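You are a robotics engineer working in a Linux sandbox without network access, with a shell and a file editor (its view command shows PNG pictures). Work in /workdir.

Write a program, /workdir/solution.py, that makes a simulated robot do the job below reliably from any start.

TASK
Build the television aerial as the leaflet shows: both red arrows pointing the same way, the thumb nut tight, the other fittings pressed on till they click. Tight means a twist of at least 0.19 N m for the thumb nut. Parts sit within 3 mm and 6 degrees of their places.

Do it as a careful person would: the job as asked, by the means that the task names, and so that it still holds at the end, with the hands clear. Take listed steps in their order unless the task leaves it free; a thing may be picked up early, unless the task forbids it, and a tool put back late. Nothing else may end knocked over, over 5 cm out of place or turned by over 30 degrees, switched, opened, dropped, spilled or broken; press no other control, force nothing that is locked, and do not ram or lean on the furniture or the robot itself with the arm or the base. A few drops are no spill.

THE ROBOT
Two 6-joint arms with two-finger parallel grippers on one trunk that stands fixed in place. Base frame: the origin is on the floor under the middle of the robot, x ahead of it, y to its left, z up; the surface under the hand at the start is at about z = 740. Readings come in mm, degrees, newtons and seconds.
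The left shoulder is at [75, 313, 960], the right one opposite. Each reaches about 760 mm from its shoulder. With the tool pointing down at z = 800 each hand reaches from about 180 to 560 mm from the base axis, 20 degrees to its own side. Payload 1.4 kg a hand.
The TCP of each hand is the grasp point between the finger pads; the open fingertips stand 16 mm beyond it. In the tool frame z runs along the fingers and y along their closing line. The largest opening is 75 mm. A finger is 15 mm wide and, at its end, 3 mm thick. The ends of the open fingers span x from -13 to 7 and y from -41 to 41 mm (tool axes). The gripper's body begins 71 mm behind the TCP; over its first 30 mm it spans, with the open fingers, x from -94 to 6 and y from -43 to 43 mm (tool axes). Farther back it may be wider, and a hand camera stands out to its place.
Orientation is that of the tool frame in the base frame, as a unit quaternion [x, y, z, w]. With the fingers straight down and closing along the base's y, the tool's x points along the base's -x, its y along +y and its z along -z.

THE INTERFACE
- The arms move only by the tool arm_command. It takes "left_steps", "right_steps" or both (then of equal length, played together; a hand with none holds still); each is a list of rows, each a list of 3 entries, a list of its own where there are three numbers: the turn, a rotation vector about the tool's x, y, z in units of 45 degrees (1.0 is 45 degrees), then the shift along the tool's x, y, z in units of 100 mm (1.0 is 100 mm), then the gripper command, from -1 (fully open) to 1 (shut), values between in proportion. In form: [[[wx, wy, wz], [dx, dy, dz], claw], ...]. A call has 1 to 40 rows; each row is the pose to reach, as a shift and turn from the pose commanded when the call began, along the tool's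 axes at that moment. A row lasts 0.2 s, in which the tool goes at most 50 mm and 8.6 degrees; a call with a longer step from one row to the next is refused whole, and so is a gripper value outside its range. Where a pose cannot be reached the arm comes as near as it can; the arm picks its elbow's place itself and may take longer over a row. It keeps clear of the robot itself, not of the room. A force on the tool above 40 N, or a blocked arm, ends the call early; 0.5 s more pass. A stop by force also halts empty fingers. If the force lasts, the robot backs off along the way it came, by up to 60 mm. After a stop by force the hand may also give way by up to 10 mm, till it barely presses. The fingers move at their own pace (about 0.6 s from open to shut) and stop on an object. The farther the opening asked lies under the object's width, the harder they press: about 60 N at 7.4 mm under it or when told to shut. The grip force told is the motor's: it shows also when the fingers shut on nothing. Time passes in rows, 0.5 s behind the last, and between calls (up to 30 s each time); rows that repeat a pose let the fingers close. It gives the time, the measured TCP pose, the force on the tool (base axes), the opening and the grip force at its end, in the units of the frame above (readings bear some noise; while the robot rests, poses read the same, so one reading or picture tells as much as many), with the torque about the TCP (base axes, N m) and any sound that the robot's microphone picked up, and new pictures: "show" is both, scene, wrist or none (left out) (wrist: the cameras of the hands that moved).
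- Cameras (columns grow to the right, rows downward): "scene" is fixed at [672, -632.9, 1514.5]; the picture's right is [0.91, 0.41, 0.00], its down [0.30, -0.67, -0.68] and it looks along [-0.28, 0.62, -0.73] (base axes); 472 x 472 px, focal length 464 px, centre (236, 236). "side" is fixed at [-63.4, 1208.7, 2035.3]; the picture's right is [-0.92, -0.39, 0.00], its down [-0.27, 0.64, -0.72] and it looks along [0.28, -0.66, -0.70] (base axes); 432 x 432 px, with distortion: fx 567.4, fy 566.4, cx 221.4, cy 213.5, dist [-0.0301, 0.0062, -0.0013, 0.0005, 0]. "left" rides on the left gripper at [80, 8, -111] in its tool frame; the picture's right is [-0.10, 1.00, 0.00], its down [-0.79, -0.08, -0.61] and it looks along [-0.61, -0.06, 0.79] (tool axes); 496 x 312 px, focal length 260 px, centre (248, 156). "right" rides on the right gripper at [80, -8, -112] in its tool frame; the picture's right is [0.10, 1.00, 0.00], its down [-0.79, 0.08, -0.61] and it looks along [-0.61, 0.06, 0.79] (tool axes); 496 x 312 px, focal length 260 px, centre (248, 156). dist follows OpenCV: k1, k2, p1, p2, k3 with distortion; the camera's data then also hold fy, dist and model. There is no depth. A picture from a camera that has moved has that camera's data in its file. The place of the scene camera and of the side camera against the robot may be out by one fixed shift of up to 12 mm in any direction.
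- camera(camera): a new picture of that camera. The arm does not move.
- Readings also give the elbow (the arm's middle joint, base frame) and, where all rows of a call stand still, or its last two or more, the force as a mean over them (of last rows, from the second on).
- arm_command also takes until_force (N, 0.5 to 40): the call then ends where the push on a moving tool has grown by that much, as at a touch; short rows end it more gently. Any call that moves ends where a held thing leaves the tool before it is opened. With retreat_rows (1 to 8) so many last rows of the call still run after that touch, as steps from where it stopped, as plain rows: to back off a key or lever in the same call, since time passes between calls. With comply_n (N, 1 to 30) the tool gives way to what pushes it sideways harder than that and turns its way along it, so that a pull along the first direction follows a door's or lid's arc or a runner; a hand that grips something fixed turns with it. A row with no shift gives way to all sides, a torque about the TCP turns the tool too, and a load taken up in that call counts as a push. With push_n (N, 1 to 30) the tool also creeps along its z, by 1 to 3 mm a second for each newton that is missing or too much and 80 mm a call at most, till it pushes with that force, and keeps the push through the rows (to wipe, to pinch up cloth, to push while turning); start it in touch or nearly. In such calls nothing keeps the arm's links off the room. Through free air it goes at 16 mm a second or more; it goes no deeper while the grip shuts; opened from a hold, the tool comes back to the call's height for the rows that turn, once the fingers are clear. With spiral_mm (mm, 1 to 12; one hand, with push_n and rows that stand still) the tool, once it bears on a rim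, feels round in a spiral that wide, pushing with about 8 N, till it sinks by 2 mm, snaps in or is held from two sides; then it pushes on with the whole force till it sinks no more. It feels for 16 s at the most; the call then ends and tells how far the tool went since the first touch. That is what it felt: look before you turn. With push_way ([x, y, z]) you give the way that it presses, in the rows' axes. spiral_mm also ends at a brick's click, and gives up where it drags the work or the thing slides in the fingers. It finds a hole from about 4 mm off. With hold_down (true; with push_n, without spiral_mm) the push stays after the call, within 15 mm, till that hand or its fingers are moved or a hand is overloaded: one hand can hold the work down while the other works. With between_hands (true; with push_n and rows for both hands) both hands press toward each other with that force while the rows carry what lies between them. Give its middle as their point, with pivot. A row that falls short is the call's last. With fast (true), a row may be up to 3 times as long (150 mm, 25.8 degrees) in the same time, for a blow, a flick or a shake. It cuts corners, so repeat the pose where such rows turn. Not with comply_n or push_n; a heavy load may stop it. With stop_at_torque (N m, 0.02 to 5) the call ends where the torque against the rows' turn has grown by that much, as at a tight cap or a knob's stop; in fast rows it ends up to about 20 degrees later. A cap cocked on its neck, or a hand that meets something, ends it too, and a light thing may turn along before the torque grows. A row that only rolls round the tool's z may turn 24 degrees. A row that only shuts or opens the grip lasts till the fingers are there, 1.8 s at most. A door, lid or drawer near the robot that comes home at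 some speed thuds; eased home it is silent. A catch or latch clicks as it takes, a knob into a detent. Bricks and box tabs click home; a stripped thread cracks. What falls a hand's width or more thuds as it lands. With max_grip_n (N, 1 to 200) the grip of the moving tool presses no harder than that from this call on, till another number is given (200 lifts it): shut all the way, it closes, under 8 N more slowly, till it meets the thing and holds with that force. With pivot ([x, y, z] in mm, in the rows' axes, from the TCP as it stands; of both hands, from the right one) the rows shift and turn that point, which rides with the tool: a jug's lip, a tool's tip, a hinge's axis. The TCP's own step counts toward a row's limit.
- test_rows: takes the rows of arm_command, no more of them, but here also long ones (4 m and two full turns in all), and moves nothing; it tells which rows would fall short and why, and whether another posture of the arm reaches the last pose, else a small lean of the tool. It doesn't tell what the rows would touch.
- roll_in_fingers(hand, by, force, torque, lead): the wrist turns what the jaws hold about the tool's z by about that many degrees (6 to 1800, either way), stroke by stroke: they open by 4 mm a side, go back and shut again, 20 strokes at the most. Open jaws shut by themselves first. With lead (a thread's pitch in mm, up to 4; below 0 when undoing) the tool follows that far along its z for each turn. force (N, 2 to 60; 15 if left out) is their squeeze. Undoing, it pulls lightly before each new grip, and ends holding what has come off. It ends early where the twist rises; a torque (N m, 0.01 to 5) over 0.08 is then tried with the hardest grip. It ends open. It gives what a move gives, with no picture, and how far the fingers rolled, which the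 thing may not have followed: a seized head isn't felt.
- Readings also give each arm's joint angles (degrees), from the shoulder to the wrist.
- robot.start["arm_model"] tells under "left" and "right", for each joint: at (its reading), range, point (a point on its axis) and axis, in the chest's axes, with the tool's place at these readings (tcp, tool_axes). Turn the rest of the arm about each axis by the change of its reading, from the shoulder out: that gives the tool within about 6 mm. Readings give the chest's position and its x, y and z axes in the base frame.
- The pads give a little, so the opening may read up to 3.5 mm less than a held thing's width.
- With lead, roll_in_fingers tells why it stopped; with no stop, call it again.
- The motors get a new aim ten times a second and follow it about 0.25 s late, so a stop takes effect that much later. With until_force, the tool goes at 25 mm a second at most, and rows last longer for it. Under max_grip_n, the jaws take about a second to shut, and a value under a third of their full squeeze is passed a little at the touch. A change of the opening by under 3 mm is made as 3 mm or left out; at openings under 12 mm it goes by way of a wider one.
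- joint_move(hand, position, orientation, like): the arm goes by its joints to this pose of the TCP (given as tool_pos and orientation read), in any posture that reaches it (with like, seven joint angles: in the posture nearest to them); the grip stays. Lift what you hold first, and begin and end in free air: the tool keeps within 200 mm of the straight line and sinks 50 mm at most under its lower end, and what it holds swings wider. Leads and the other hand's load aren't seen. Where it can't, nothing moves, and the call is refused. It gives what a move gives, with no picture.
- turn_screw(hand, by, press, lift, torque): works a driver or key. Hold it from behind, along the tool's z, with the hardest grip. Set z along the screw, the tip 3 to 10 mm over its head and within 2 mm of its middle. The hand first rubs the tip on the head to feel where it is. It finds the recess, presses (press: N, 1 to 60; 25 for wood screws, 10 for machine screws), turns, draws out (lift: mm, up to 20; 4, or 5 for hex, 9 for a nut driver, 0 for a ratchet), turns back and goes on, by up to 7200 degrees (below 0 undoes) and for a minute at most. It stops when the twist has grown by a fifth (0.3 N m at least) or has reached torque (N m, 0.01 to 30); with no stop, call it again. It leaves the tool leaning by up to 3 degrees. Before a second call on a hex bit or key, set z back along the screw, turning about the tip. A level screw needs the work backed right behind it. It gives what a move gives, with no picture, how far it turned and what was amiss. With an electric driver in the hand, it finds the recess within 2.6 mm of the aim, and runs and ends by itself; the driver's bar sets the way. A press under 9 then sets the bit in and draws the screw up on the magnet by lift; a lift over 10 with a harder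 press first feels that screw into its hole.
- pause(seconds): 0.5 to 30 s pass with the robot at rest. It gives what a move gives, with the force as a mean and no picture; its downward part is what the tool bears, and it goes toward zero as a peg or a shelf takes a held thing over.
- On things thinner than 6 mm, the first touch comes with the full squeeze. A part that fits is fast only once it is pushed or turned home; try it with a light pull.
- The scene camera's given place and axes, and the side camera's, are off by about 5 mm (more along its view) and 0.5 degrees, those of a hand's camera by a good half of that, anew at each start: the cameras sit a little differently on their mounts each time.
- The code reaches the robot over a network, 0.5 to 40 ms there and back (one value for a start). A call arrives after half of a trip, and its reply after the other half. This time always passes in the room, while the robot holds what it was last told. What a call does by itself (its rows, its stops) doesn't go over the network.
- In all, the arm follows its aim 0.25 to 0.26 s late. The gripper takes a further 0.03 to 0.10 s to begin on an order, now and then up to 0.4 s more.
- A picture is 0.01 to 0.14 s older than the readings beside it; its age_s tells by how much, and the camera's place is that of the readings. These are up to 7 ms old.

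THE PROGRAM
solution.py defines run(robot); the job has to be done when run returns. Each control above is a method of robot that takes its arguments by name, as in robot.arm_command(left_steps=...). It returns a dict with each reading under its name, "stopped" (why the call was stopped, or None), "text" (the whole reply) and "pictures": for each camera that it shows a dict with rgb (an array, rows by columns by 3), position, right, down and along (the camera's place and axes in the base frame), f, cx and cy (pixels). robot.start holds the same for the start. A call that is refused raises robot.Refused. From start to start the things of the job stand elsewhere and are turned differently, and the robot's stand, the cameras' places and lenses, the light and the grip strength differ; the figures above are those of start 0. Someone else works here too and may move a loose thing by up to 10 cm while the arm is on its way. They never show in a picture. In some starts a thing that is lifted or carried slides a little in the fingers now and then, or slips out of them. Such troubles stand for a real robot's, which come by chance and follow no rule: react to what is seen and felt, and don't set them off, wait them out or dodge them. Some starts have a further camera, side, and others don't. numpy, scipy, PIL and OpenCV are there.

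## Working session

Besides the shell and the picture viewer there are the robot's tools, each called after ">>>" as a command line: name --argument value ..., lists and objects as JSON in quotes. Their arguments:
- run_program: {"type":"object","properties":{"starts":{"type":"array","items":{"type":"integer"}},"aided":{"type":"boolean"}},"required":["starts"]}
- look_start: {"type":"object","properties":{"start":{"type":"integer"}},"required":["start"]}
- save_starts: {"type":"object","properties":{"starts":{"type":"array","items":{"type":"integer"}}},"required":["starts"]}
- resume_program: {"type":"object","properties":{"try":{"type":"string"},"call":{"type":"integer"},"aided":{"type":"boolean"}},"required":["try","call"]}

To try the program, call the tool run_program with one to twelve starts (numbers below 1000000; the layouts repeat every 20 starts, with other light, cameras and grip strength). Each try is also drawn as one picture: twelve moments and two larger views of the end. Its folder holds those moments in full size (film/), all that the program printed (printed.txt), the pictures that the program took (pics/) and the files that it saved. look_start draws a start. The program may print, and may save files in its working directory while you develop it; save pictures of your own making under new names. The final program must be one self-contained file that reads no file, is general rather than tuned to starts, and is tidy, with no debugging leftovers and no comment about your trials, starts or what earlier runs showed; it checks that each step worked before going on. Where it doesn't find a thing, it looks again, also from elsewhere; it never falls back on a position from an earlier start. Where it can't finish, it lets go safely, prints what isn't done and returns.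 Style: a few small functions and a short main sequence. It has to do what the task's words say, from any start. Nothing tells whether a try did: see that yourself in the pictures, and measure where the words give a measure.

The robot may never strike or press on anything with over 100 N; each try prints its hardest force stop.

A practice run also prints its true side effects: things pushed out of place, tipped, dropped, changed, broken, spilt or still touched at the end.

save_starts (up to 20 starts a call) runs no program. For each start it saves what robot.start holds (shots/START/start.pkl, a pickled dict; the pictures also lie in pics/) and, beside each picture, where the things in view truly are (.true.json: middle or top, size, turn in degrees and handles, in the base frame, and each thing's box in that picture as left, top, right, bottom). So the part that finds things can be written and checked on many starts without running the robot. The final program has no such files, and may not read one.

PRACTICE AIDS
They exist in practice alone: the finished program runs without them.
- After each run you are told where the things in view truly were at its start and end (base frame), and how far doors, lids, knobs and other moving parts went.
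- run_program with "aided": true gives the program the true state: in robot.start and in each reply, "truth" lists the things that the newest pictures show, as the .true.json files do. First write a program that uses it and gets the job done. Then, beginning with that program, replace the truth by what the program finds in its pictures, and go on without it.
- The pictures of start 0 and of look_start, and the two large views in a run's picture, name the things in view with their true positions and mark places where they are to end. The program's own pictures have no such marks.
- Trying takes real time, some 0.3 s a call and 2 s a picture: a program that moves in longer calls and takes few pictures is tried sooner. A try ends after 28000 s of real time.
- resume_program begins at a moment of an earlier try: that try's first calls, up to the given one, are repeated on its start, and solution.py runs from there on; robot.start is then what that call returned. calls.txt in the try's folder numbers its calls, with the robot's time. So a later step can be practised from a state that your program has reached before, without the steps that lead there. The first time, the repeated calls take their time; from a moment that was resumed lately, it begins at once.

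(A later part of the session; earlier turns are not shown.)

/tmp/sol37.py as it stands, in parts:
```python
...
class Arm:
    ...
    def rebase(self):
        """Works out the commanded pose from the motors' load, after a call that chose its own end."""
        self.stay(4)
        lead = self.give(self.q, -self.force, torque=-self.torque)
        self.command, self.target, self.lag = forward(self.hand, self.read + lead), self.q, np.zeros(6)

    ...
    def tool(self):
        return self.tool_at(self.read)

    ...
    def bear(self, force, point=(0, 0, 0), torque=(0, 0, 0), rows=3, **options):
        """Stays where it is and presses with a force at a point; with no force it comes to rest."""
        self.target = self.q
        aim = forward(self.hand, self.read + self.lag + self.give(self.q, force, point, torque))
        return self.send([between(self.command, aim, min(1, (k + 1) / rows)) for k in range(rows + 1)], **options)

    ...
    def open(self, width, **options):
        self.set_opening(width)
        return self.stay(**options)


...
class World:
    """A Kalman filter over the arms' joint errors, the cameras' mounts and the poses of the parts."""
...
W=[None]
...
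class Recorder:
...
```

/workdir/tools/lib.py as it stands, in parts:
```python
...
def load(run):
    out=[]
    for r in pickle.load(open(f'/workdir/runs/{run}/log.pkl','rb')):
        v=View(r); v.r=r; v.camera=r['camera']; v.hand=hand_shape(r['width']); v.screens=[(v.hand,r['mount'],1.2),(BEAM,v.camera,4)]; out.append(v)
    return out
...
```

```bash
cd /workdir; grep -n "190.9\|171.4" runs/037_start21/calls.txt | cut -c1-120; ls runs/037_start21/state* | head -20 | tr '\n' ' '; cat > exp/k2.py <<'EOF'
def run(robot):
    w=W[0]=World(Recorder(robot)); a=w.arms[1]; read=a.read
    f=[f for f in glob.glob('/workdir/runs/037_start21/state_*.pkl') if pickle.load(open(f,'rb'))['tag']=='knob'][0]
    S=pickle.load(open(f,'rb')); d=S['arms'][1]; a.errors,a.origin=d['errors'],d['origin']; a.claw=1; a.target=a.q; a.rebase()
    P=np.array([1,0,15.])
    def b(F,T=(0,0,0)):
        a.bear(np.array(F,float),P,torque=np.array(T,float)); print(F,T,a.tool[:3,3].round(1),a.tool[:3,2].round(3),a.force,a.clicked); return a.clicked
    for f in (8,13,17):
        if b((0,0,-f)): return
    for T in ((.25,0,0),(0,.25,0),(-.25,0,0),(0,-.25,0),(0,0,.2),(0,0,-.2)):
        if b((0,0,-17),T): return
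    for F in ((4,0,-17),(0,4,-17),(-4,0,-17),(0,-4,-17),(0,0,-26),(0,0,-30)):
        if b(F): return
EOF
./mk dbg k2
```

```text
66:66 171.4 s arm_command
80:80 190.9 s arm_command
runs/037_start21/state_1006.6.pkl runs/037_start21/state_1045.9.pkl runs/037_start21/state_108.2.pkl runs/037_start21/state_1186.1.pkl runs/037_start21/state_1236.1.pkl runs/037_start21/state_1345.3.pkl runs/037_start21/state_141.0.pkl runs/037_start21/state_252.3.pkl runs/037_start21/state_29.2.pkl runs/037_start21/state_302.4.pkl runs/037_start21/state_354.8.pkl runs/037_start21/state_644.3.pkl runs/037_start21/state_682.8.pkl runs/037_start21/state_734.7.pkl runs/037_start21/state_770.9.pkl runs/037_start21/state_892.4.pkl runs/037_start21/state_947.1.pkl 
```

>>> resume_program --try "037_start21" --call 80

```text
start 21: the program ran to its end; ended at 212 s after 16 calls; force stops 0; side effects: ae foot is still touched; ae knob is still touched; picture: runs/038_start21/film.png
truly, at the start (base frame, mm): aerial foot middle [505.0, 102.0, 759.0], turned 85.0 degrees; aerial boom middle [358.0, 111.0, 749.0], turned -83.0 degrees; thick washer middle [379.0, -173.0, 750.0], turned 90.0 degrees; aerial mast middle [439.0, -143.0, 815.0], turned -90.0 degrees; gain knob middle [369.0, -130.0, 756.0], turned -44.0 degrees; thumb nut middle [379.0, -233.0, 755.0], turned 90.0 degrees; reflector grid middle [614.0, -224.0, 797.0], turned 0.0 degrees; loop dipole middle [534.0, -224.0, 760.0], turned 0.0 degrees; dipole lid middle [449.0, -263.0, 754.0], turned 0.0 degrees; director rod middle [449.0, 437.0, 755.0], turned 180.0 degrees; director rod middle [573.0, 455.0, 760.0], turned 0.0 degrees; director rod middle [405.0, 456.0, 760.0], turned 0.0 degrees; director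 rod middle [531.0, 455.0, 760.0], turned 0.0 degrees; director rod middle [363.0, 456.0, 760.0], turned 0.0 degrees; director rod middle [489.0, 456.0, 760.0], turned 0.0 degrees; director rod middle [653.0, 455.0, 748.0], turned -50.0 degrees
truly, at the end (base frame, mm): aerial foot middle [490.0, 20.0, 759.0], turned 78.0 degrees; aerial boom middle [358.0, 111.0, 749.0], turned -83.0 degrees; thick washer middle [379.0, -173.0, 750.0], turned 90.0 degrees; aerial mast middle [490.0, 20.0, 815.0], turned -101.0 degrees; gain knob middle [492.0, -44.0, 778.0], turned -99.0 degrees; thumb nut middle [379.0, -233.0, 755.0], turned 90.0 degrees; reflector grid middle [614.0, -224.0, 797.0], turned 0.0 degrees; loop dipole middle [534.0, -224.0, 760.0], turned 0.0 degrees; dipole lid middle [449.0, -263.0, 754.0], turned 0.0 degrees; director rod middle [449.0, 437.0, 755.0], turned 180.0 degrees; director rod middle [573.0, 455.0, 760.0], turned 0.0 degrees; director rod middle [405.0, 456.0, 760.0], turned 0.0 degrees; director rod middle [531.0, 455.0, 760.0], turned 0.0 degrees; director rod middle [363.0, 456.0, 760.0], turned 0.0 degrees; director rod middle [489.0, 456.0, 760.0], turned 0.0 degrees; director rod middle [653.0, 455.0, 748.0], turned -50.0 degrees
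(0, 0, -8) (0, 0, 0) [490.3 -44.8 784.8] [-0.07  0.15 -0.99] [-0.6 -0.7  8.1] False
(0, 0, -13) (0, 0, 0) [490.3 -45.5 783.4] [-0.07  0.15 -0.99] [-2.9 -1.4 12.2] False
(0, 0, -17) (0, 0, 0) [490.2 -45.5 782.4] [-0.08  0.14 -0.99] [-0.7 -0.8 17.4] False
(0, 0, -17) (0.25, 0, 0) [489.7 -44.8 782.4] [-0.08  0.14 -0.99] [-2.8 -1.7 18. ] False
(0, 0, -17) (0, 0.25, 0) [489.3 -44.8 782.2] [-0.08  0.14 -0.99] [-1.3 -1.4 16.4] False
(0, 0, -17) (-0.25, 0, 0) [490.3 -45.7 782.1] [-0.08  0.13 -0.99] [-2.5 -0.7 16.7] False
(0, 0, -17) (0, -0.25, 0) [490.7 -45.4 782.4] [-0.08  0.13 -0.99] [-1.9 -1.  17.6] False
(0, 0, -17) (0, 0, 0.2) [489.7 -44.3 782.4] [-0.09  0.12 -0.99] [-3.5 -2.3 16.9] False
(0, 0, -17) (0, 0, -0.2) [490.5 -44.8 782.7] [-0.09  0.12 -0.99] [-1.3  0.  16.8] False
(4, 0, -17) (0, 0, 0) [492.4 -46.7 782.8] [-0.08  0.12 -0.99] [-5.7 -1.5 16.4] False
(0, 4, -17) (0, 0, 0) [490.1 -42.9 783.2] [-0.09  0.12 -0.99] [ 0.  -3.4 17.5] False
(-4, 0, -17) (0, 0, 0) [488.  -44.1 782.6] [-0.11  0.11 -0.99] [ 1.7 -1.  16.9] False
(0, -4, -17) (0, 0, 0) [491.6 -47.8 782.5] [-0.1   0.1  -0.99] [-0.9  2.5 17.7] False
(0, 0, -26) (0, 0, 0) [490.4 -46.8 779.8] [-0.1   0.09 -0.99] [-2.6 -1.  25.2] False
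(0, 0, -30) (0, 0, 0) [488.8 -47.2 776.2] [-0.11  0.08 -0.99] [-2.9 -0.9 28.4] False
```

```bash
cd /workdir && ls && wc -l src/*.py && cat mk && cat src/10_geometry.py src/20_shapes.py src/30_parts.py
```

```text
exp
lg
mk
par
pics
rp
runs
seg
shots
solution.py
src
start0
tools
v
   155 src/10_geometry.py
   123 src/20_shapes.py
   204 src/30_parts.py
   183 src/40_view.py
   171 src/50_arm.py
   248 src/60_world.py
   116 src/70_moves.py
   189 src/75_find.py
   108 src/77_search.py
   180 src/80_plan.py
   230 src/82_hands.py
   161 src/84_foot.py
   103 src/86_nut.py
    91 src/89_job.py
    14 src/90_main.py
  2276 total
#!/bin/bash
# mk [exp]: builds solution.py
cd /workdir
if [ -n "$1" ]; then cat src/[1-8]*.py exp/common.py $(for e in "$@"; do echo exp/$e.py; done) > solution.py; else cat src/*.py > solution.py; fi
python -c "import ast;ast.parse(open('solution.py').read())"
"""Builds the set-top aerial with two arms, guided by the cameras on the hands.

Lengths are in mm, angles in degrees, poses are 4 x 4 matrices in the base frame.
"""
import itertools

import cv2
import numpy as np

TABLE = 740.0
BOARD = 748.0
X, Y, Z = np.eye(3)


class Trouble(Exception):
    """Something didn't go as it should."""


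class Astray(Trouble):
    """A part is no longer where it was thought to be."""

    def __init__(self, part, how="isn't where it was"):
        super().__init__('the %s %s' % (part.name, how))
        self.part = part


# ---------------------------------------------------------------- poses

def frame(R=np.eye(3), p=(0, 0, 0)):
    M = np.eye(4)
    M[:3, :3], M[:3, 3] = R, p
    return M


def shift(*p):
    return frame(p=np.ravel(p))


def turn(axis, degrees=1.0):
    return frame(cv2.Rodrigues(np.radians(degrees) * np.asarray(axis, float))[0])


def inv(M):
    return frame(M[:3, :3].T, -M[:3, :3].T @ M[:3, 3])


def apply(M, points):
    return np.asarray(points, float) @ M[:3, :3].T + M[:3, 3]


def norm(v):
    return np.sqrt((np.asarray(v) ** 2).sum(-1))


def unit(v):
    return v / (norm(v)[..., None] + 1e-12)


def step(v):
    """The pose made of a shift and a rotation vector in radians."""
    return frame(cv2.Rodrigues(v[3:])[0], v[:3])


def gap(A, B):
    """The step that leads from pose A to pose B, in the axes of A."""
    D = inv(A) @ B
    return np.concatenate([D[:3, 3], cv2.Rodrigues(D[:3, :3])[0][:, 0]])


def apart(A, B):
    """Distance and angle between two poses."""
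    g = gap(A, B)
    return norm(g[:3]), np.degrees(norm(g[3:]))


def between(A, B, t):
    return A @ step(gap(A, B) * t)


def adjoint(M):
    """Carries a small step from the frame M into the frame that M is given in."""
    A = np.zeros((6, 6))
    A[:3, :3] = A[3:, 3:] = M[:3, :3]
    A[:3, 3:] = np.cross(M[:3, 3], M[:3, :3].T).T
    return A


def spread(*sigmas, about=np.eye(4)):
    """Covariance of a pose from six deviations, taken in the frame `about`."""
    A = adjoint(about) * np.concatenate([sigmas[:3], np.radians(sigmas[3:])])
    return A @ A.T


def yaw_of(M):
    return np.degrees(np.arctan2(M[1, 0], M[0, 0]))


def aligning(a, b):
    """The least turn that takes direction a to direction b."""
    axis = np.cross(a, b)
    return turn(unit(axis), np.degrees(np.arctan2(norm(axis), np.dot(a, b))))


def pointing(p, yaw=0, pitch=0, lean=0):
    """A tool at p with its fingers down, then pitched forward and leant sideways."""
    return shift(p) @ turn(Z, yaw) @ turn(Y, 180 - pitch) @ turn(X, lean)


# ---------------------------------------------------------------- arm model

SIDE = {'left': 1, 'right': -1}
LOW = np.array([-148, -88, 33, -88, -88, -118.])
HIGH = np.array([148, 118, 175, 88, 88, 118.])
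JOINT_AXES = (2, 1, 1, 1, 0, 2)
LINKS = ((20, 0, 0), (0, 0, 264), (-60, 0, 245), (0, 0, 74), (0, 0, 0))
TCP = shift(44, 0, 166.6)


def shoulder(hand):
    return np.array([60, 300 * SIDE[hand], 960.])


def chain(hand, q):
    """The frames of the six joints, and the tool's."""
    M, frames = np.eye(4), []
    for link, axis, angle in zip((shoulder(hand),) + LINKS, JOINT_AXES, np.radians(q)):
        A, i, j = shift(link), (axis + 1) % 3, (axis + 2) % 3
        A[i, i] = A[j, j] = np.cos(angle)
        A[j, i], A[i, j] = np.sin(angle), -np.sin(angle)
        M = M @ A
        frames.append(M)
    return frames + [M @ TCP]


def forward(hand, q):
    return chain(hand, q)[-1]


def inverse(hand, G):
    """Joint angles for one tool pose or a stack of them; out of reach the elbow is straight."""
    R = G[..., :3, :3]
    W = G[..., :3, 3] - R @ TCP[:3, 3] - shoulder(hand)
    azimuth = np.arctan2(W[..., 1], W[..., 0])
    c, s = np.cos(azimuth)[..., None], np.sin(azimuth)[..., None]
    out, side = c * R[..., 0, :] + s * R[..., 1, :], c * R[..., 1, :] - s * R[..., 0, :]
    pitch = np.arctan2(out[..., 2], R[..., 2, 2]) % (2 * np.pi)
    a = norm(W[..., :2]) - 20 - 74 * np.sin(pitch)
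    b = W[..., 2] - 74 * np.cos(pitch)
    fore = np.hypot(60, 245)
    bend = np.arccos(np.clip((a * a + b * b - 264 ** 2 - fore ** 2) / (2 * 264 * fore), -1, 1))
    upper = np.arctan2(a, b) - np.arctan2(fore * np.sin(bend), 264 + fore * np.cos(bend))
    elbow = bend + np.arctan2(60, 245)
    return np.degrees(np.stack([azimuth, upper, elbow, pitch - upper - elbow,
                                -np.arcsin(np.clip(side[..., 2], -1, 1)),
                                np.arctan2(side[..., 0], side[..., 1])], -1))


# ---------------------------------------------------------------- shapes

def rect(a, b, z, x=0, y=0, r=0):
    """The corners of a level rectangle, rounded by r."""
    arc = np.linspace(0, 1, 9 if r > 8 else 4 if r else 1)
    return np.array([[x + i * (a / 2 - r) + r * np.cos(t), y + j * (b / 2 - r) + r * np.sin(t), z]
                     for k, (i, j) in enumerate(((1, 1), (-1, 1), (-1, -1), (1, -1)))
                     for t in (k + arc) * np.pi / 2])


def ring(d, z, x=0, y=0):
    t = np.linspace(0, 2 * np.pi, 32 if d > 12 else 16, endpoint=False)
    return np.c_[x + d / 2 * np.cos(t), y + d / 2 * np.sin(t), z + 0 * t]


def cuboid(low, high):
    (x, y, _), (a, b, _) = np.add(low, high) / 2, np.subtract(high, low)
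    return np.r_[rect(a, b, low[2], x, y), rect(a, b, high[2], x, y)]


class Shape:
    """Convex solids, with the edges that a camera can see of them and a box round each."""

    def __init__(self):
        self.solids, self.boxes, self.edges = [], np.zeros((0, 8, 3)), np.zeros((0, 14))

    def loft(self, *rings, skip=(), see=1.0, solid=True):
        V = np.array(rings, float)
        W, middle = np.roll(V, -1, 1), V.mean((0, 1))
        N = unit(np.cross(W[1:] - V[:-1], V[1:] - W[:-1]))
        N *= np.sign(((V[1:] + W[:-1] - 2 * middle) * N).sum(-1))[..., None]
        caps = []
        for R in (V[0], V[-1]):
            n = unit(np.cross(R - R.mean(0), np.roll(R, -1, 0) - R.mean(0)).sum(0))
            caps.append(n * np.sign(n @ (R[0] - middle)))
        faces = np.r_[N.reshape(-1, 3), caps]
        if solid:
            self.solids.append(np.c_[faces, -(V.reshape(-1, 3) @ faces.T).max(0)])
        self.boxes = np.r_[self.boxes, [cuboid(V.min((0, 1)), V.max((0, 1)))]]
        if see:
            bands = np.concatenate([[0 * N[0] + caps[0]], N, [0 * N[0] + caps[1]]])
            for k in sorted(set(range(len(V))) - set(skip)):
                self.add(V[k], W[k], bands[k], bands[k + 1], see)
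            for k in range(len(N)):
                self.add(V[k], V[k + 1], N[k], np.roll(N[k], 1, 0), see)
        return self

    def add(self, a, b, n1, n2, weight, sharp=False):
        self.edges = np.r_[self.edges, np.c_[a, b, n1, n2, ((n1 * n2).sum(1) < .8) | sharp, np.full(len(a), weight)]]

    def mark(self, outline, normal=Z, see=1.0):
        """An outline that is printed on a face, or a hole in it."""
        R = np.array(outline, float)
        self.add(R, np.roll(R, -1, 0), 0 * R + normal, 0 * R + normal, see, True)
        return self

    def box(self, a, b, z0, z1, x=0, y=0, r=0, **options):
        return self.loft(rect(a, b, z0, x, y, r), rect(a, b, z1, x, y, r), **options)

    def disc(self, d, z0, z1, x=0, y=0, **options):
        return self.loft(ring(d, z0, x, y), ring(d, z1, x, y), **options)

    def bar(self, d, a, b, **options):
        R = apply(aligning(Z, unit(np.subtract(b, a))), ring(d, 0))
        return self.loft(R + a, R + b, **options)


def finger_rings(width, stroke=0):
    for s in (1, -1):
        yield [np.array([[6.8, s * (width / 2 + inner), z], [6.8, s * ((width + stroke) / 2 + outer), z],
                         [far, s * ((width + stroke) / 2 + outer), z], [far, s * (width / 2 + inner), z]])
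               for far, inner, outer, z in ((-4.7, -.2, 2.6, 15.8), (-28.4, .8, 7.2, -10.3),
                                            (-57.9, 2.9, 20.95, -43.25), (-94, 3, 26, -58))]


def hand_shape(width):
    """What a hand's camera sees of its own gripper."""
    S = Shape().box(110, max(2 * width + 52, 100) if width < 25 else width + 52, -110, -59, x=-46, see=0)
    for R in finger_rings(width):
        S.loft(*R[:2], skip=(1,)).loft(*R[1:3], skip=(0, 1)).loft(*R[2:], see=0)
    return S


def hand_bodies(width, stroke=0):
    """Fingers, palm, motor, camera stalk and camera, each by its eight corners in the tool frame.
    The fingers take up all the room that they need to open by `stroke`."""
    half = max(46, (width + stroke) / 2 + 27)
    return np.array([np.r_[a, b] for R in finger_rings(width, stroke) for a, b in zip(R, R[1:])] + [
        cuboid((-95, -half, -92), (9, half, -57)), cuboid((-95, -30, -200), (-14, 30, -92)),
        cuboid((-14, -12, -134), (80, 12, -122)), cuboid((70, -22, -143), (108, 22, -101))])


WRIST = cuboid((-100, -32, -30), (32, 32, 104))
FOREARM = cuboid((-92, -35, 0), (-28, 35, 270))
UPPER_ARM = cuboid((-50, -55, 0), (50, 55, 264))
POST = cuboid((-60, -60, -110), (60, 60, 55))
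FAR = 40.0


def as_boxes(bodies):
    """Middles, axes and half sizes of cuboids given by their corners."""
    spans = (bodies[:, [0, 0, 4]] - bodies[:, [1, 3, 0]]) / 2
    return bodies.mean(1), unit(spans).transpose(0, 2, 1), norm(spans)


def separation(bodies, boxes):
    """The least gap between eight-cornered bodies and boxes, up to FAR; negative if they overlap."""
    middle, axes, half = boxes
    V = (bodies[:, None] - middle[:, None]) @ axes
    rough = np.maximum(V.min(2) - half, -half - V.max(2)).max(-1)
    i, j = np.nonzero(rough < FAR)
    if not len(i):
        return FAR
    V = V[i, j]
    E = V[:, [1, 3, 4, 5, 6, 7]] - V[:, [0, 0, 0, 1, 2, 3]]
    A = np.concatenate([np.cross(E[:, [0, 0, 1, 0, 1]], E[:, [1, 2, 3, 4, 5]]),
                        np.cross(E[:, :, None], np.eye(3)).reshape(-1, 18, 3)], 1)
    size = norm(A)
    D, extent = A @ V.transpose(0, 2, 1), (np.abs(A) * half[j, None]).sum(-1)
    fine = np.where(size > 1e-3, (np.maximum(D.min(2), -D.max(2)) - extent) / (size + 1e-9), -1e3)
    return min(FAR, np.maximum(rough[i, j], fine.max(1)).min())


# ---------------------------------------------------------------- the kit

STUDS = dict(reflector=-178, dipole=-128, red=-82, orange=-46, yellow=46, green=81, blue=116, purple=151, white=186)
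ROD_LENGTHS = dict(red=171, orange=161, yellow=151, green=141, blue=131, purple=121, white=111)
ORDER = ('mast', 'knob', 'boom', 'washer', 'nut', 'dipole', 'reflector', 'lid', *ROD_LENGTHS)
SHINY = .2
PAD = np.array([1, 0, 10.])


def foot_shape():
    top = 28.3
    S = Shape().box(200, 120, 1.3, top, r=30).box(204, 123.8, 0, 1.3, r=32).mark(rect(25.2, 16, top))
    half = [[31.5, 9.4, top], [61.5, 9.4, top], [61.5, 23.7, top]]
    S.mark(half + [[86.5, 0, top]] + [[x, -y, z] for x, y, z in half[::-1]])
    return S.loft(ring(5.7, top, -62, -15), ring(5.7, 38.2, -62, -15), ring(4.1, 39.2, -62, -15))


def boom_shape():
    S = Shape().box(390, 21.9, 1.2, 12, x=3, r=3.5).mark(rect(14.6, 10.7, 12))
    S.box(386, 20, 0, 1.2, x=3, see=0).mark([[18.7, 6.9, 12], [33.7, 0, 12], [18.7, -6.9, 12]])
    for x in STUDS.values():
        S.loft(rect(5.6, 9.5, 12, x), rect(5.6, 9.5, 17.4, x), rect(4, 7.9, 18.4, x))
    return S


def mast_shape():
    return Shape().box(24.4, 15.5, 0, 109.5).box(13.6, 9.7, 109.5, 120).disc(5.5, 120, 133.5, see=.4)


def rod_shape(length):
    S = Shape().box(14, 20, 0, 24).mark(rect(7, 11, 0), -Z, .7)
    seam = rect(14, 20, 7)
    for a, b in zip(seam, np.roll(seam, -1, 0)):
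        side = unit((a + b) * [1, 1, 0])[None]
        S.add(a[None], b[None], side, side, .25, True)
    for s in (1, -1):
        S.bar(4.5, (0, 10 * s, 13), (0, length / 2 * s, 13), skip=(0,), see=SHINY)
    return S


def dipole_shape():
    S = Shape().box(35.6, 48, 0, 23.6, solid=False).box(35.6, 48, 0, 15, see=0)
    S.mark(rect(30.1, 42.4, 23.6)).mark(rect(22.2, 33, 16))
    for s in (1, -1):
        S.box(2.8, 48, 0, 23.6, x=16.4 * s, see=0).box(35.6, 2.8, 0, 23.6, y=22.6 * s, see=0)
        S.disc(5.8, 16, 17.9, y=10.1 * s, skip=(0,)).bar(4.5, (-8, 108 * s, 15), (8, 108 * s, 15), see=0)
        for x in (-11.4, 11.4):
            S.bar(4.5, (x, 24 * s, 15), (x, 102 * s, 15), skip=(0, 1), see=SHINY)
    return S


def reflector_shape():
    S = Shape().box(13.8, 23, 0, 14.5).box(9.4, 14.8, 14.5, 98)
    for z in (12, 34, 56, 78):
        S.bar(3.8, (0, -105.4, z), (0, 105.4, z), skip=(0, 1), see=SHINY)
    for y in (-105.4, 105.4):
        S.bar(3.2, (0, y, 12), (0, y, 78), skip=(0, 1), see=SHINY)
    return S


def lid_shape():
    return Shape().box(35.7, 47.8, 6.2, 13, r=2).box(29, 41, 0, 6.2, see=.3)


def washer_shape():
    return Shape().disc(25, 0, 4.6).mark(ring(6, 4.6))


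def nut_shape():
    return Shape().disc(26.1, 4, 14).disc(14, 0, 4, see=0).mark(ring(12, 14)).mark(ring(5.3, 14), see=.5)


def knob_shape():
    return Shape().loft(ring(23.5, 0), ring(23.5, 11.3), ring(21.1, 16), skip=(1,)).mark(ring(6.5, 0), -Z)


def fittings_board_shape():
    S = Shape().box(290, 220, 0, 8).box(39.8, 49.5, 8, 22, -55, 80.3)
    for y in (50, -10, -70):
        S.box(5, 5, 8, 12.5, -115, y, see=0)
    return S


def rod_board_shape():
    S = Shape().box(290.6, 180.5, 0, 8)
    for x in range(-126, 127, 42):
        S.box(5.6, 9.5, 8, 12.5, x, see=0)
    return S


def cues_of(name):
    """Marks that tell a part's ends apart, as points on the mark, points beside it and the normal of their face."""
    def across(x, *levels):
        return np.array([[x, y, z] for y in np.linspace(-7, 7, 12) for z in levels])

    if name in ROD_LENGTHS:
        hole = (rect(2.5, 6, 0, r=1), np.r_[rect(10.4, 15.4, 0, r=2), rect(10.4, 6, 0)], -Z)
        return [hole] + [(across(7 * s, 7), across(7 * s, 5.5, 8.5), s * X) for s in (1, -1)]
    return dict(knob=[(ring(3, 0), ring(12, 0), -Z)], nut=[(ring(8.6, 14), ring(18, 14), Z)]).get(name, [])


def grips(point, yaw, width, pitches, price=0, short=0):
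    """Ways to hold a part by a point: the tool's pose in the part's frame, the width held and a price."""
    return [(pointing(point, yaw, pitch) @ shift(-PAD - short * Z), width, price) for pitch in pitches]


def shallow(z, yaw, width, pitches):
    """Ways to hold a flat part with the fingertips no lower than z."""
    return [way for pitch in pitches for way in grips(
        (0, 0, z + 5.75 * (np.cos(np.radians(pitch)) + abs(np.sin(np.radians(pitch))))), yaw, width, [pitch], (pitch / width * 5) ** 2)]


def by_the_ends(z, width, pitches):
    """Ways to hold a part that lies on its side by its top and its bottom."""
    return [(shift(0, 0, z) @ turn(X, side) @ grip, *rest)
            for side in (90, -90) for grip, *rest in grips((0, 0, 0), 0, width, pitches, 5, 3.3)]


def ways_to_hold(name):
    across, along, every, upright = 0, 90, range(-170, 181, 10), range(-30, 61, 10)
    if name in ROD_LENGTHS:
        corners = [a * s for a in (0, 15, 30, 39, 48, 57, 66, 114, 123, 132, 141, 150, 165) for s in (1, -1)][1:]
        return (grips((0, 0, 13), along, 14, upright) + grips((0, 0, 13), across, 20, corners, 25, 9.6)
                + by_the_ends(12, 24, (50, 56, 65, 77, 90, 103, 115, 124, 130)))
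    return dict(
        boom=shallow(2.7, across, 22, range(-20, 41, 10)) + shallow(2.7, 180, 22, range(-20, 41, 10))
        + [(pointing((0, 0, 10), yaw, 0, lean) @ shift(-PAD), 22, 40) for yaw in (0, 180) for lean in (-7, 7)],
        mast=grips((0, 0, 92), across, 15.6, every) + grips((0, 0, 92), along, 24.6, every)
        + grips((0, 0, 96), across, 15.6, every, 12, 3) + grips((0, 0, 60), across, 15.6, every, 8)
        + grips((0, 0, 60), along, 24.6, every, 8),
        dipole=grips((0, 0, 11), along, 35.6, upright),
        reflector=grips((0, 0, 82), along, 9.6, upright) + grips((0, 0, 90), across, 15, upright)
        + grips((0, 0, 90), across, 15, every, 20, 2),
        lid=shallow(7, along, 35.7, range(-20, 41, 10)) + shallow(7, across, 47.8, range(-20, 41, 10)),
        washer=shallow(.8, across, 25, (0, -8, 8, 16, 24, 32)),
        nut=grips((0, 0, 10), across, 26.3, range(-10, 31, 10)) + grips((0, 0, 9), across, 26.3, every, 20, 2)
        + by_the_ends(7, 14, [0]),
        knob=shallow(2.3, across, 23.2, range(-30, 41, 10)) + grips((0, 0, 8), across, 23.2, every, 10, 2)
        + by_the_ends(8, 16, [0])).get(name, [])


# Colours as shares of the table's, each with the range of brightness that it is seen in.
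GREY, BLACK, WOOD = ((.62, .65, .7), .25, .82), ((.15, .14, .13), 0, .3), ((.65, .48, .34), .2, .75)
PAINT = dict(red=((.81, .26, .23), .1, .8), orange=((.97, .51, .17), .15, .9), yellow=((1.05, .89, .27), .2, 1.2),
             green=((.3, .56, .29), .08, .7), blue=((.33, .45, .79), .12, .9), purple=((.45, .3, .62), .1, .8),
             white=((.94, .94, .93), .35, 1.6))


class Part:
    """A thing of the kit. Its pose is given in the frame of the arm or part that holds it, if there is one."""

    def __init__(self, name, shape, symmetry, colours, falls=(), body=0, arrow=None, tip=0, home=None):
        self.name, self.shape, self.colours, self.arrow = name, shape, colours, arrow
        self.ways, self.cues, self.tip, self.home = ways_to_hold(name), cues_of(name), tip, home
        self.turns = np.array([turn(Z, a) for a in np.arange(symmetry) * 360 / symmetry])
        self.plain = .6 if name in ('dipole', 'reflector') else 1
        self.body = shape.boxes[body]
        self.middle = self.body.mean(0)
        self.rests = [self.resting(M) for M in (np.eye(4), *falls)]
        self.pose = self.holder = self.state = self.last = self.shadow = self.leg = None
        self.fitted, self.sought, self.failures = False, False, []
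        self.base, self.seat, self.depth, self.force = None, None, 0, 0

    def resting(self, M):
        """The part turned by M, standing on z = 0 with its middle over the origin."""
        M = M @ shift(-self.middle)
        return shift(0, 0, -apply(M, self.shape.boxes)[..., 2].min()) @ M

    def flipped(self, pose, axis=Y):
        return pose @ shift(self.middle) @ turn(axis, 180) @ shift(-self.middle)

    def place(self):
        """Where the part belongs, in the frame of the foot."""
        return self.base.place() @ self.seat if self.base else np.eye(4)

    def lineage(self):
        return [self] + (self.holder.lineage() if isinstance(self.holder, Part) else [self.holder] if self.holder else [])


def make_kit():
    SIDEWAYS, FORWARD, OVER = turn(X, 90), turn(Y, 90), turn(X, 180)
    parts = [
        Part('foot', foot_shape(), 1, [GREY, PAINT['red']], arrow=(58, 0, 28.4)),
        Part('fittings board', fittings_board_shape(), 1, [WOOD]),
        Part('rod board', rod_board_shape(), 2, [WOOD]),
        Part('boom', boom_shape(), 1, [GREY, PAINT['red']], (SIDEWAYS, inv(SIDEWAYS), OVER), arrow=(23.7, 0, 12.1)),
        Part('dipole', dipole_shape(), 2, [BLACK, PAINT['green']], (OVER, FORWARD), home=shift(40, 0, 8)),
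        Part('mast', mast_shape(), 2, [BLACK], (SIDEWAYS, FORWARD), home=shift(-55, 80.3, 8) @ turn(Z, 90)),
        Part('reflector', reflector_shape(), 2, [BLACK], (FORWARD,), body=1, home=shift(120, 0, 8)),
        Part('knob', knob_shape(), 24, [((.25, .56, .58), .1, .9)], (SIDEWAYS, OVER), tip=20),
        Part('lid', lid_shape(), 2, [((.43, .44, .48), .1, .62)], (OVER,)),
        Part('nut', nut_shape(), 24, [((.28, .28, .29), 0, .45), PAINT['yellow']], (OVER, SIDEWAYS), tip=20),
        Part('washer', washer_shape(), 24, [((.86, .88, .91), .4, 3)])]
    parts += [Part(name, rod_shape(length), 2, [PAINT[name]], (FORWARD, OVER), tip=15)
              for name, length in ROD_LENGTHS.items()]
    kit = {part.name: part for part in parts}
    places = [('mast', 'foot', (0, 0, 8.3), 20, 28), ('knob', 'foot', (-62, -15, 28.5), 10.5, 24),
              ('boom', 'mast', (0, 0, 109.5), 11, 0), ('washer', 'boom', (0, 0, 12), 11.3, 0), ('nut', 'boom', (0, 0, 16.6), 7.4, 0),
              ('lid', 'dipole', (0, 0, 20.2), 3.4, 24)] + [(name, 'boom', (x, 0, 12), 6.4, 24) for name, x in STUDS.items()]
    for name, base, seat, depth, force in places:
        kit[name].base, kit[name].seat, kit[name].depth, kit[name].force = kit[base], shift(seat), depth, force
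    return kit
```

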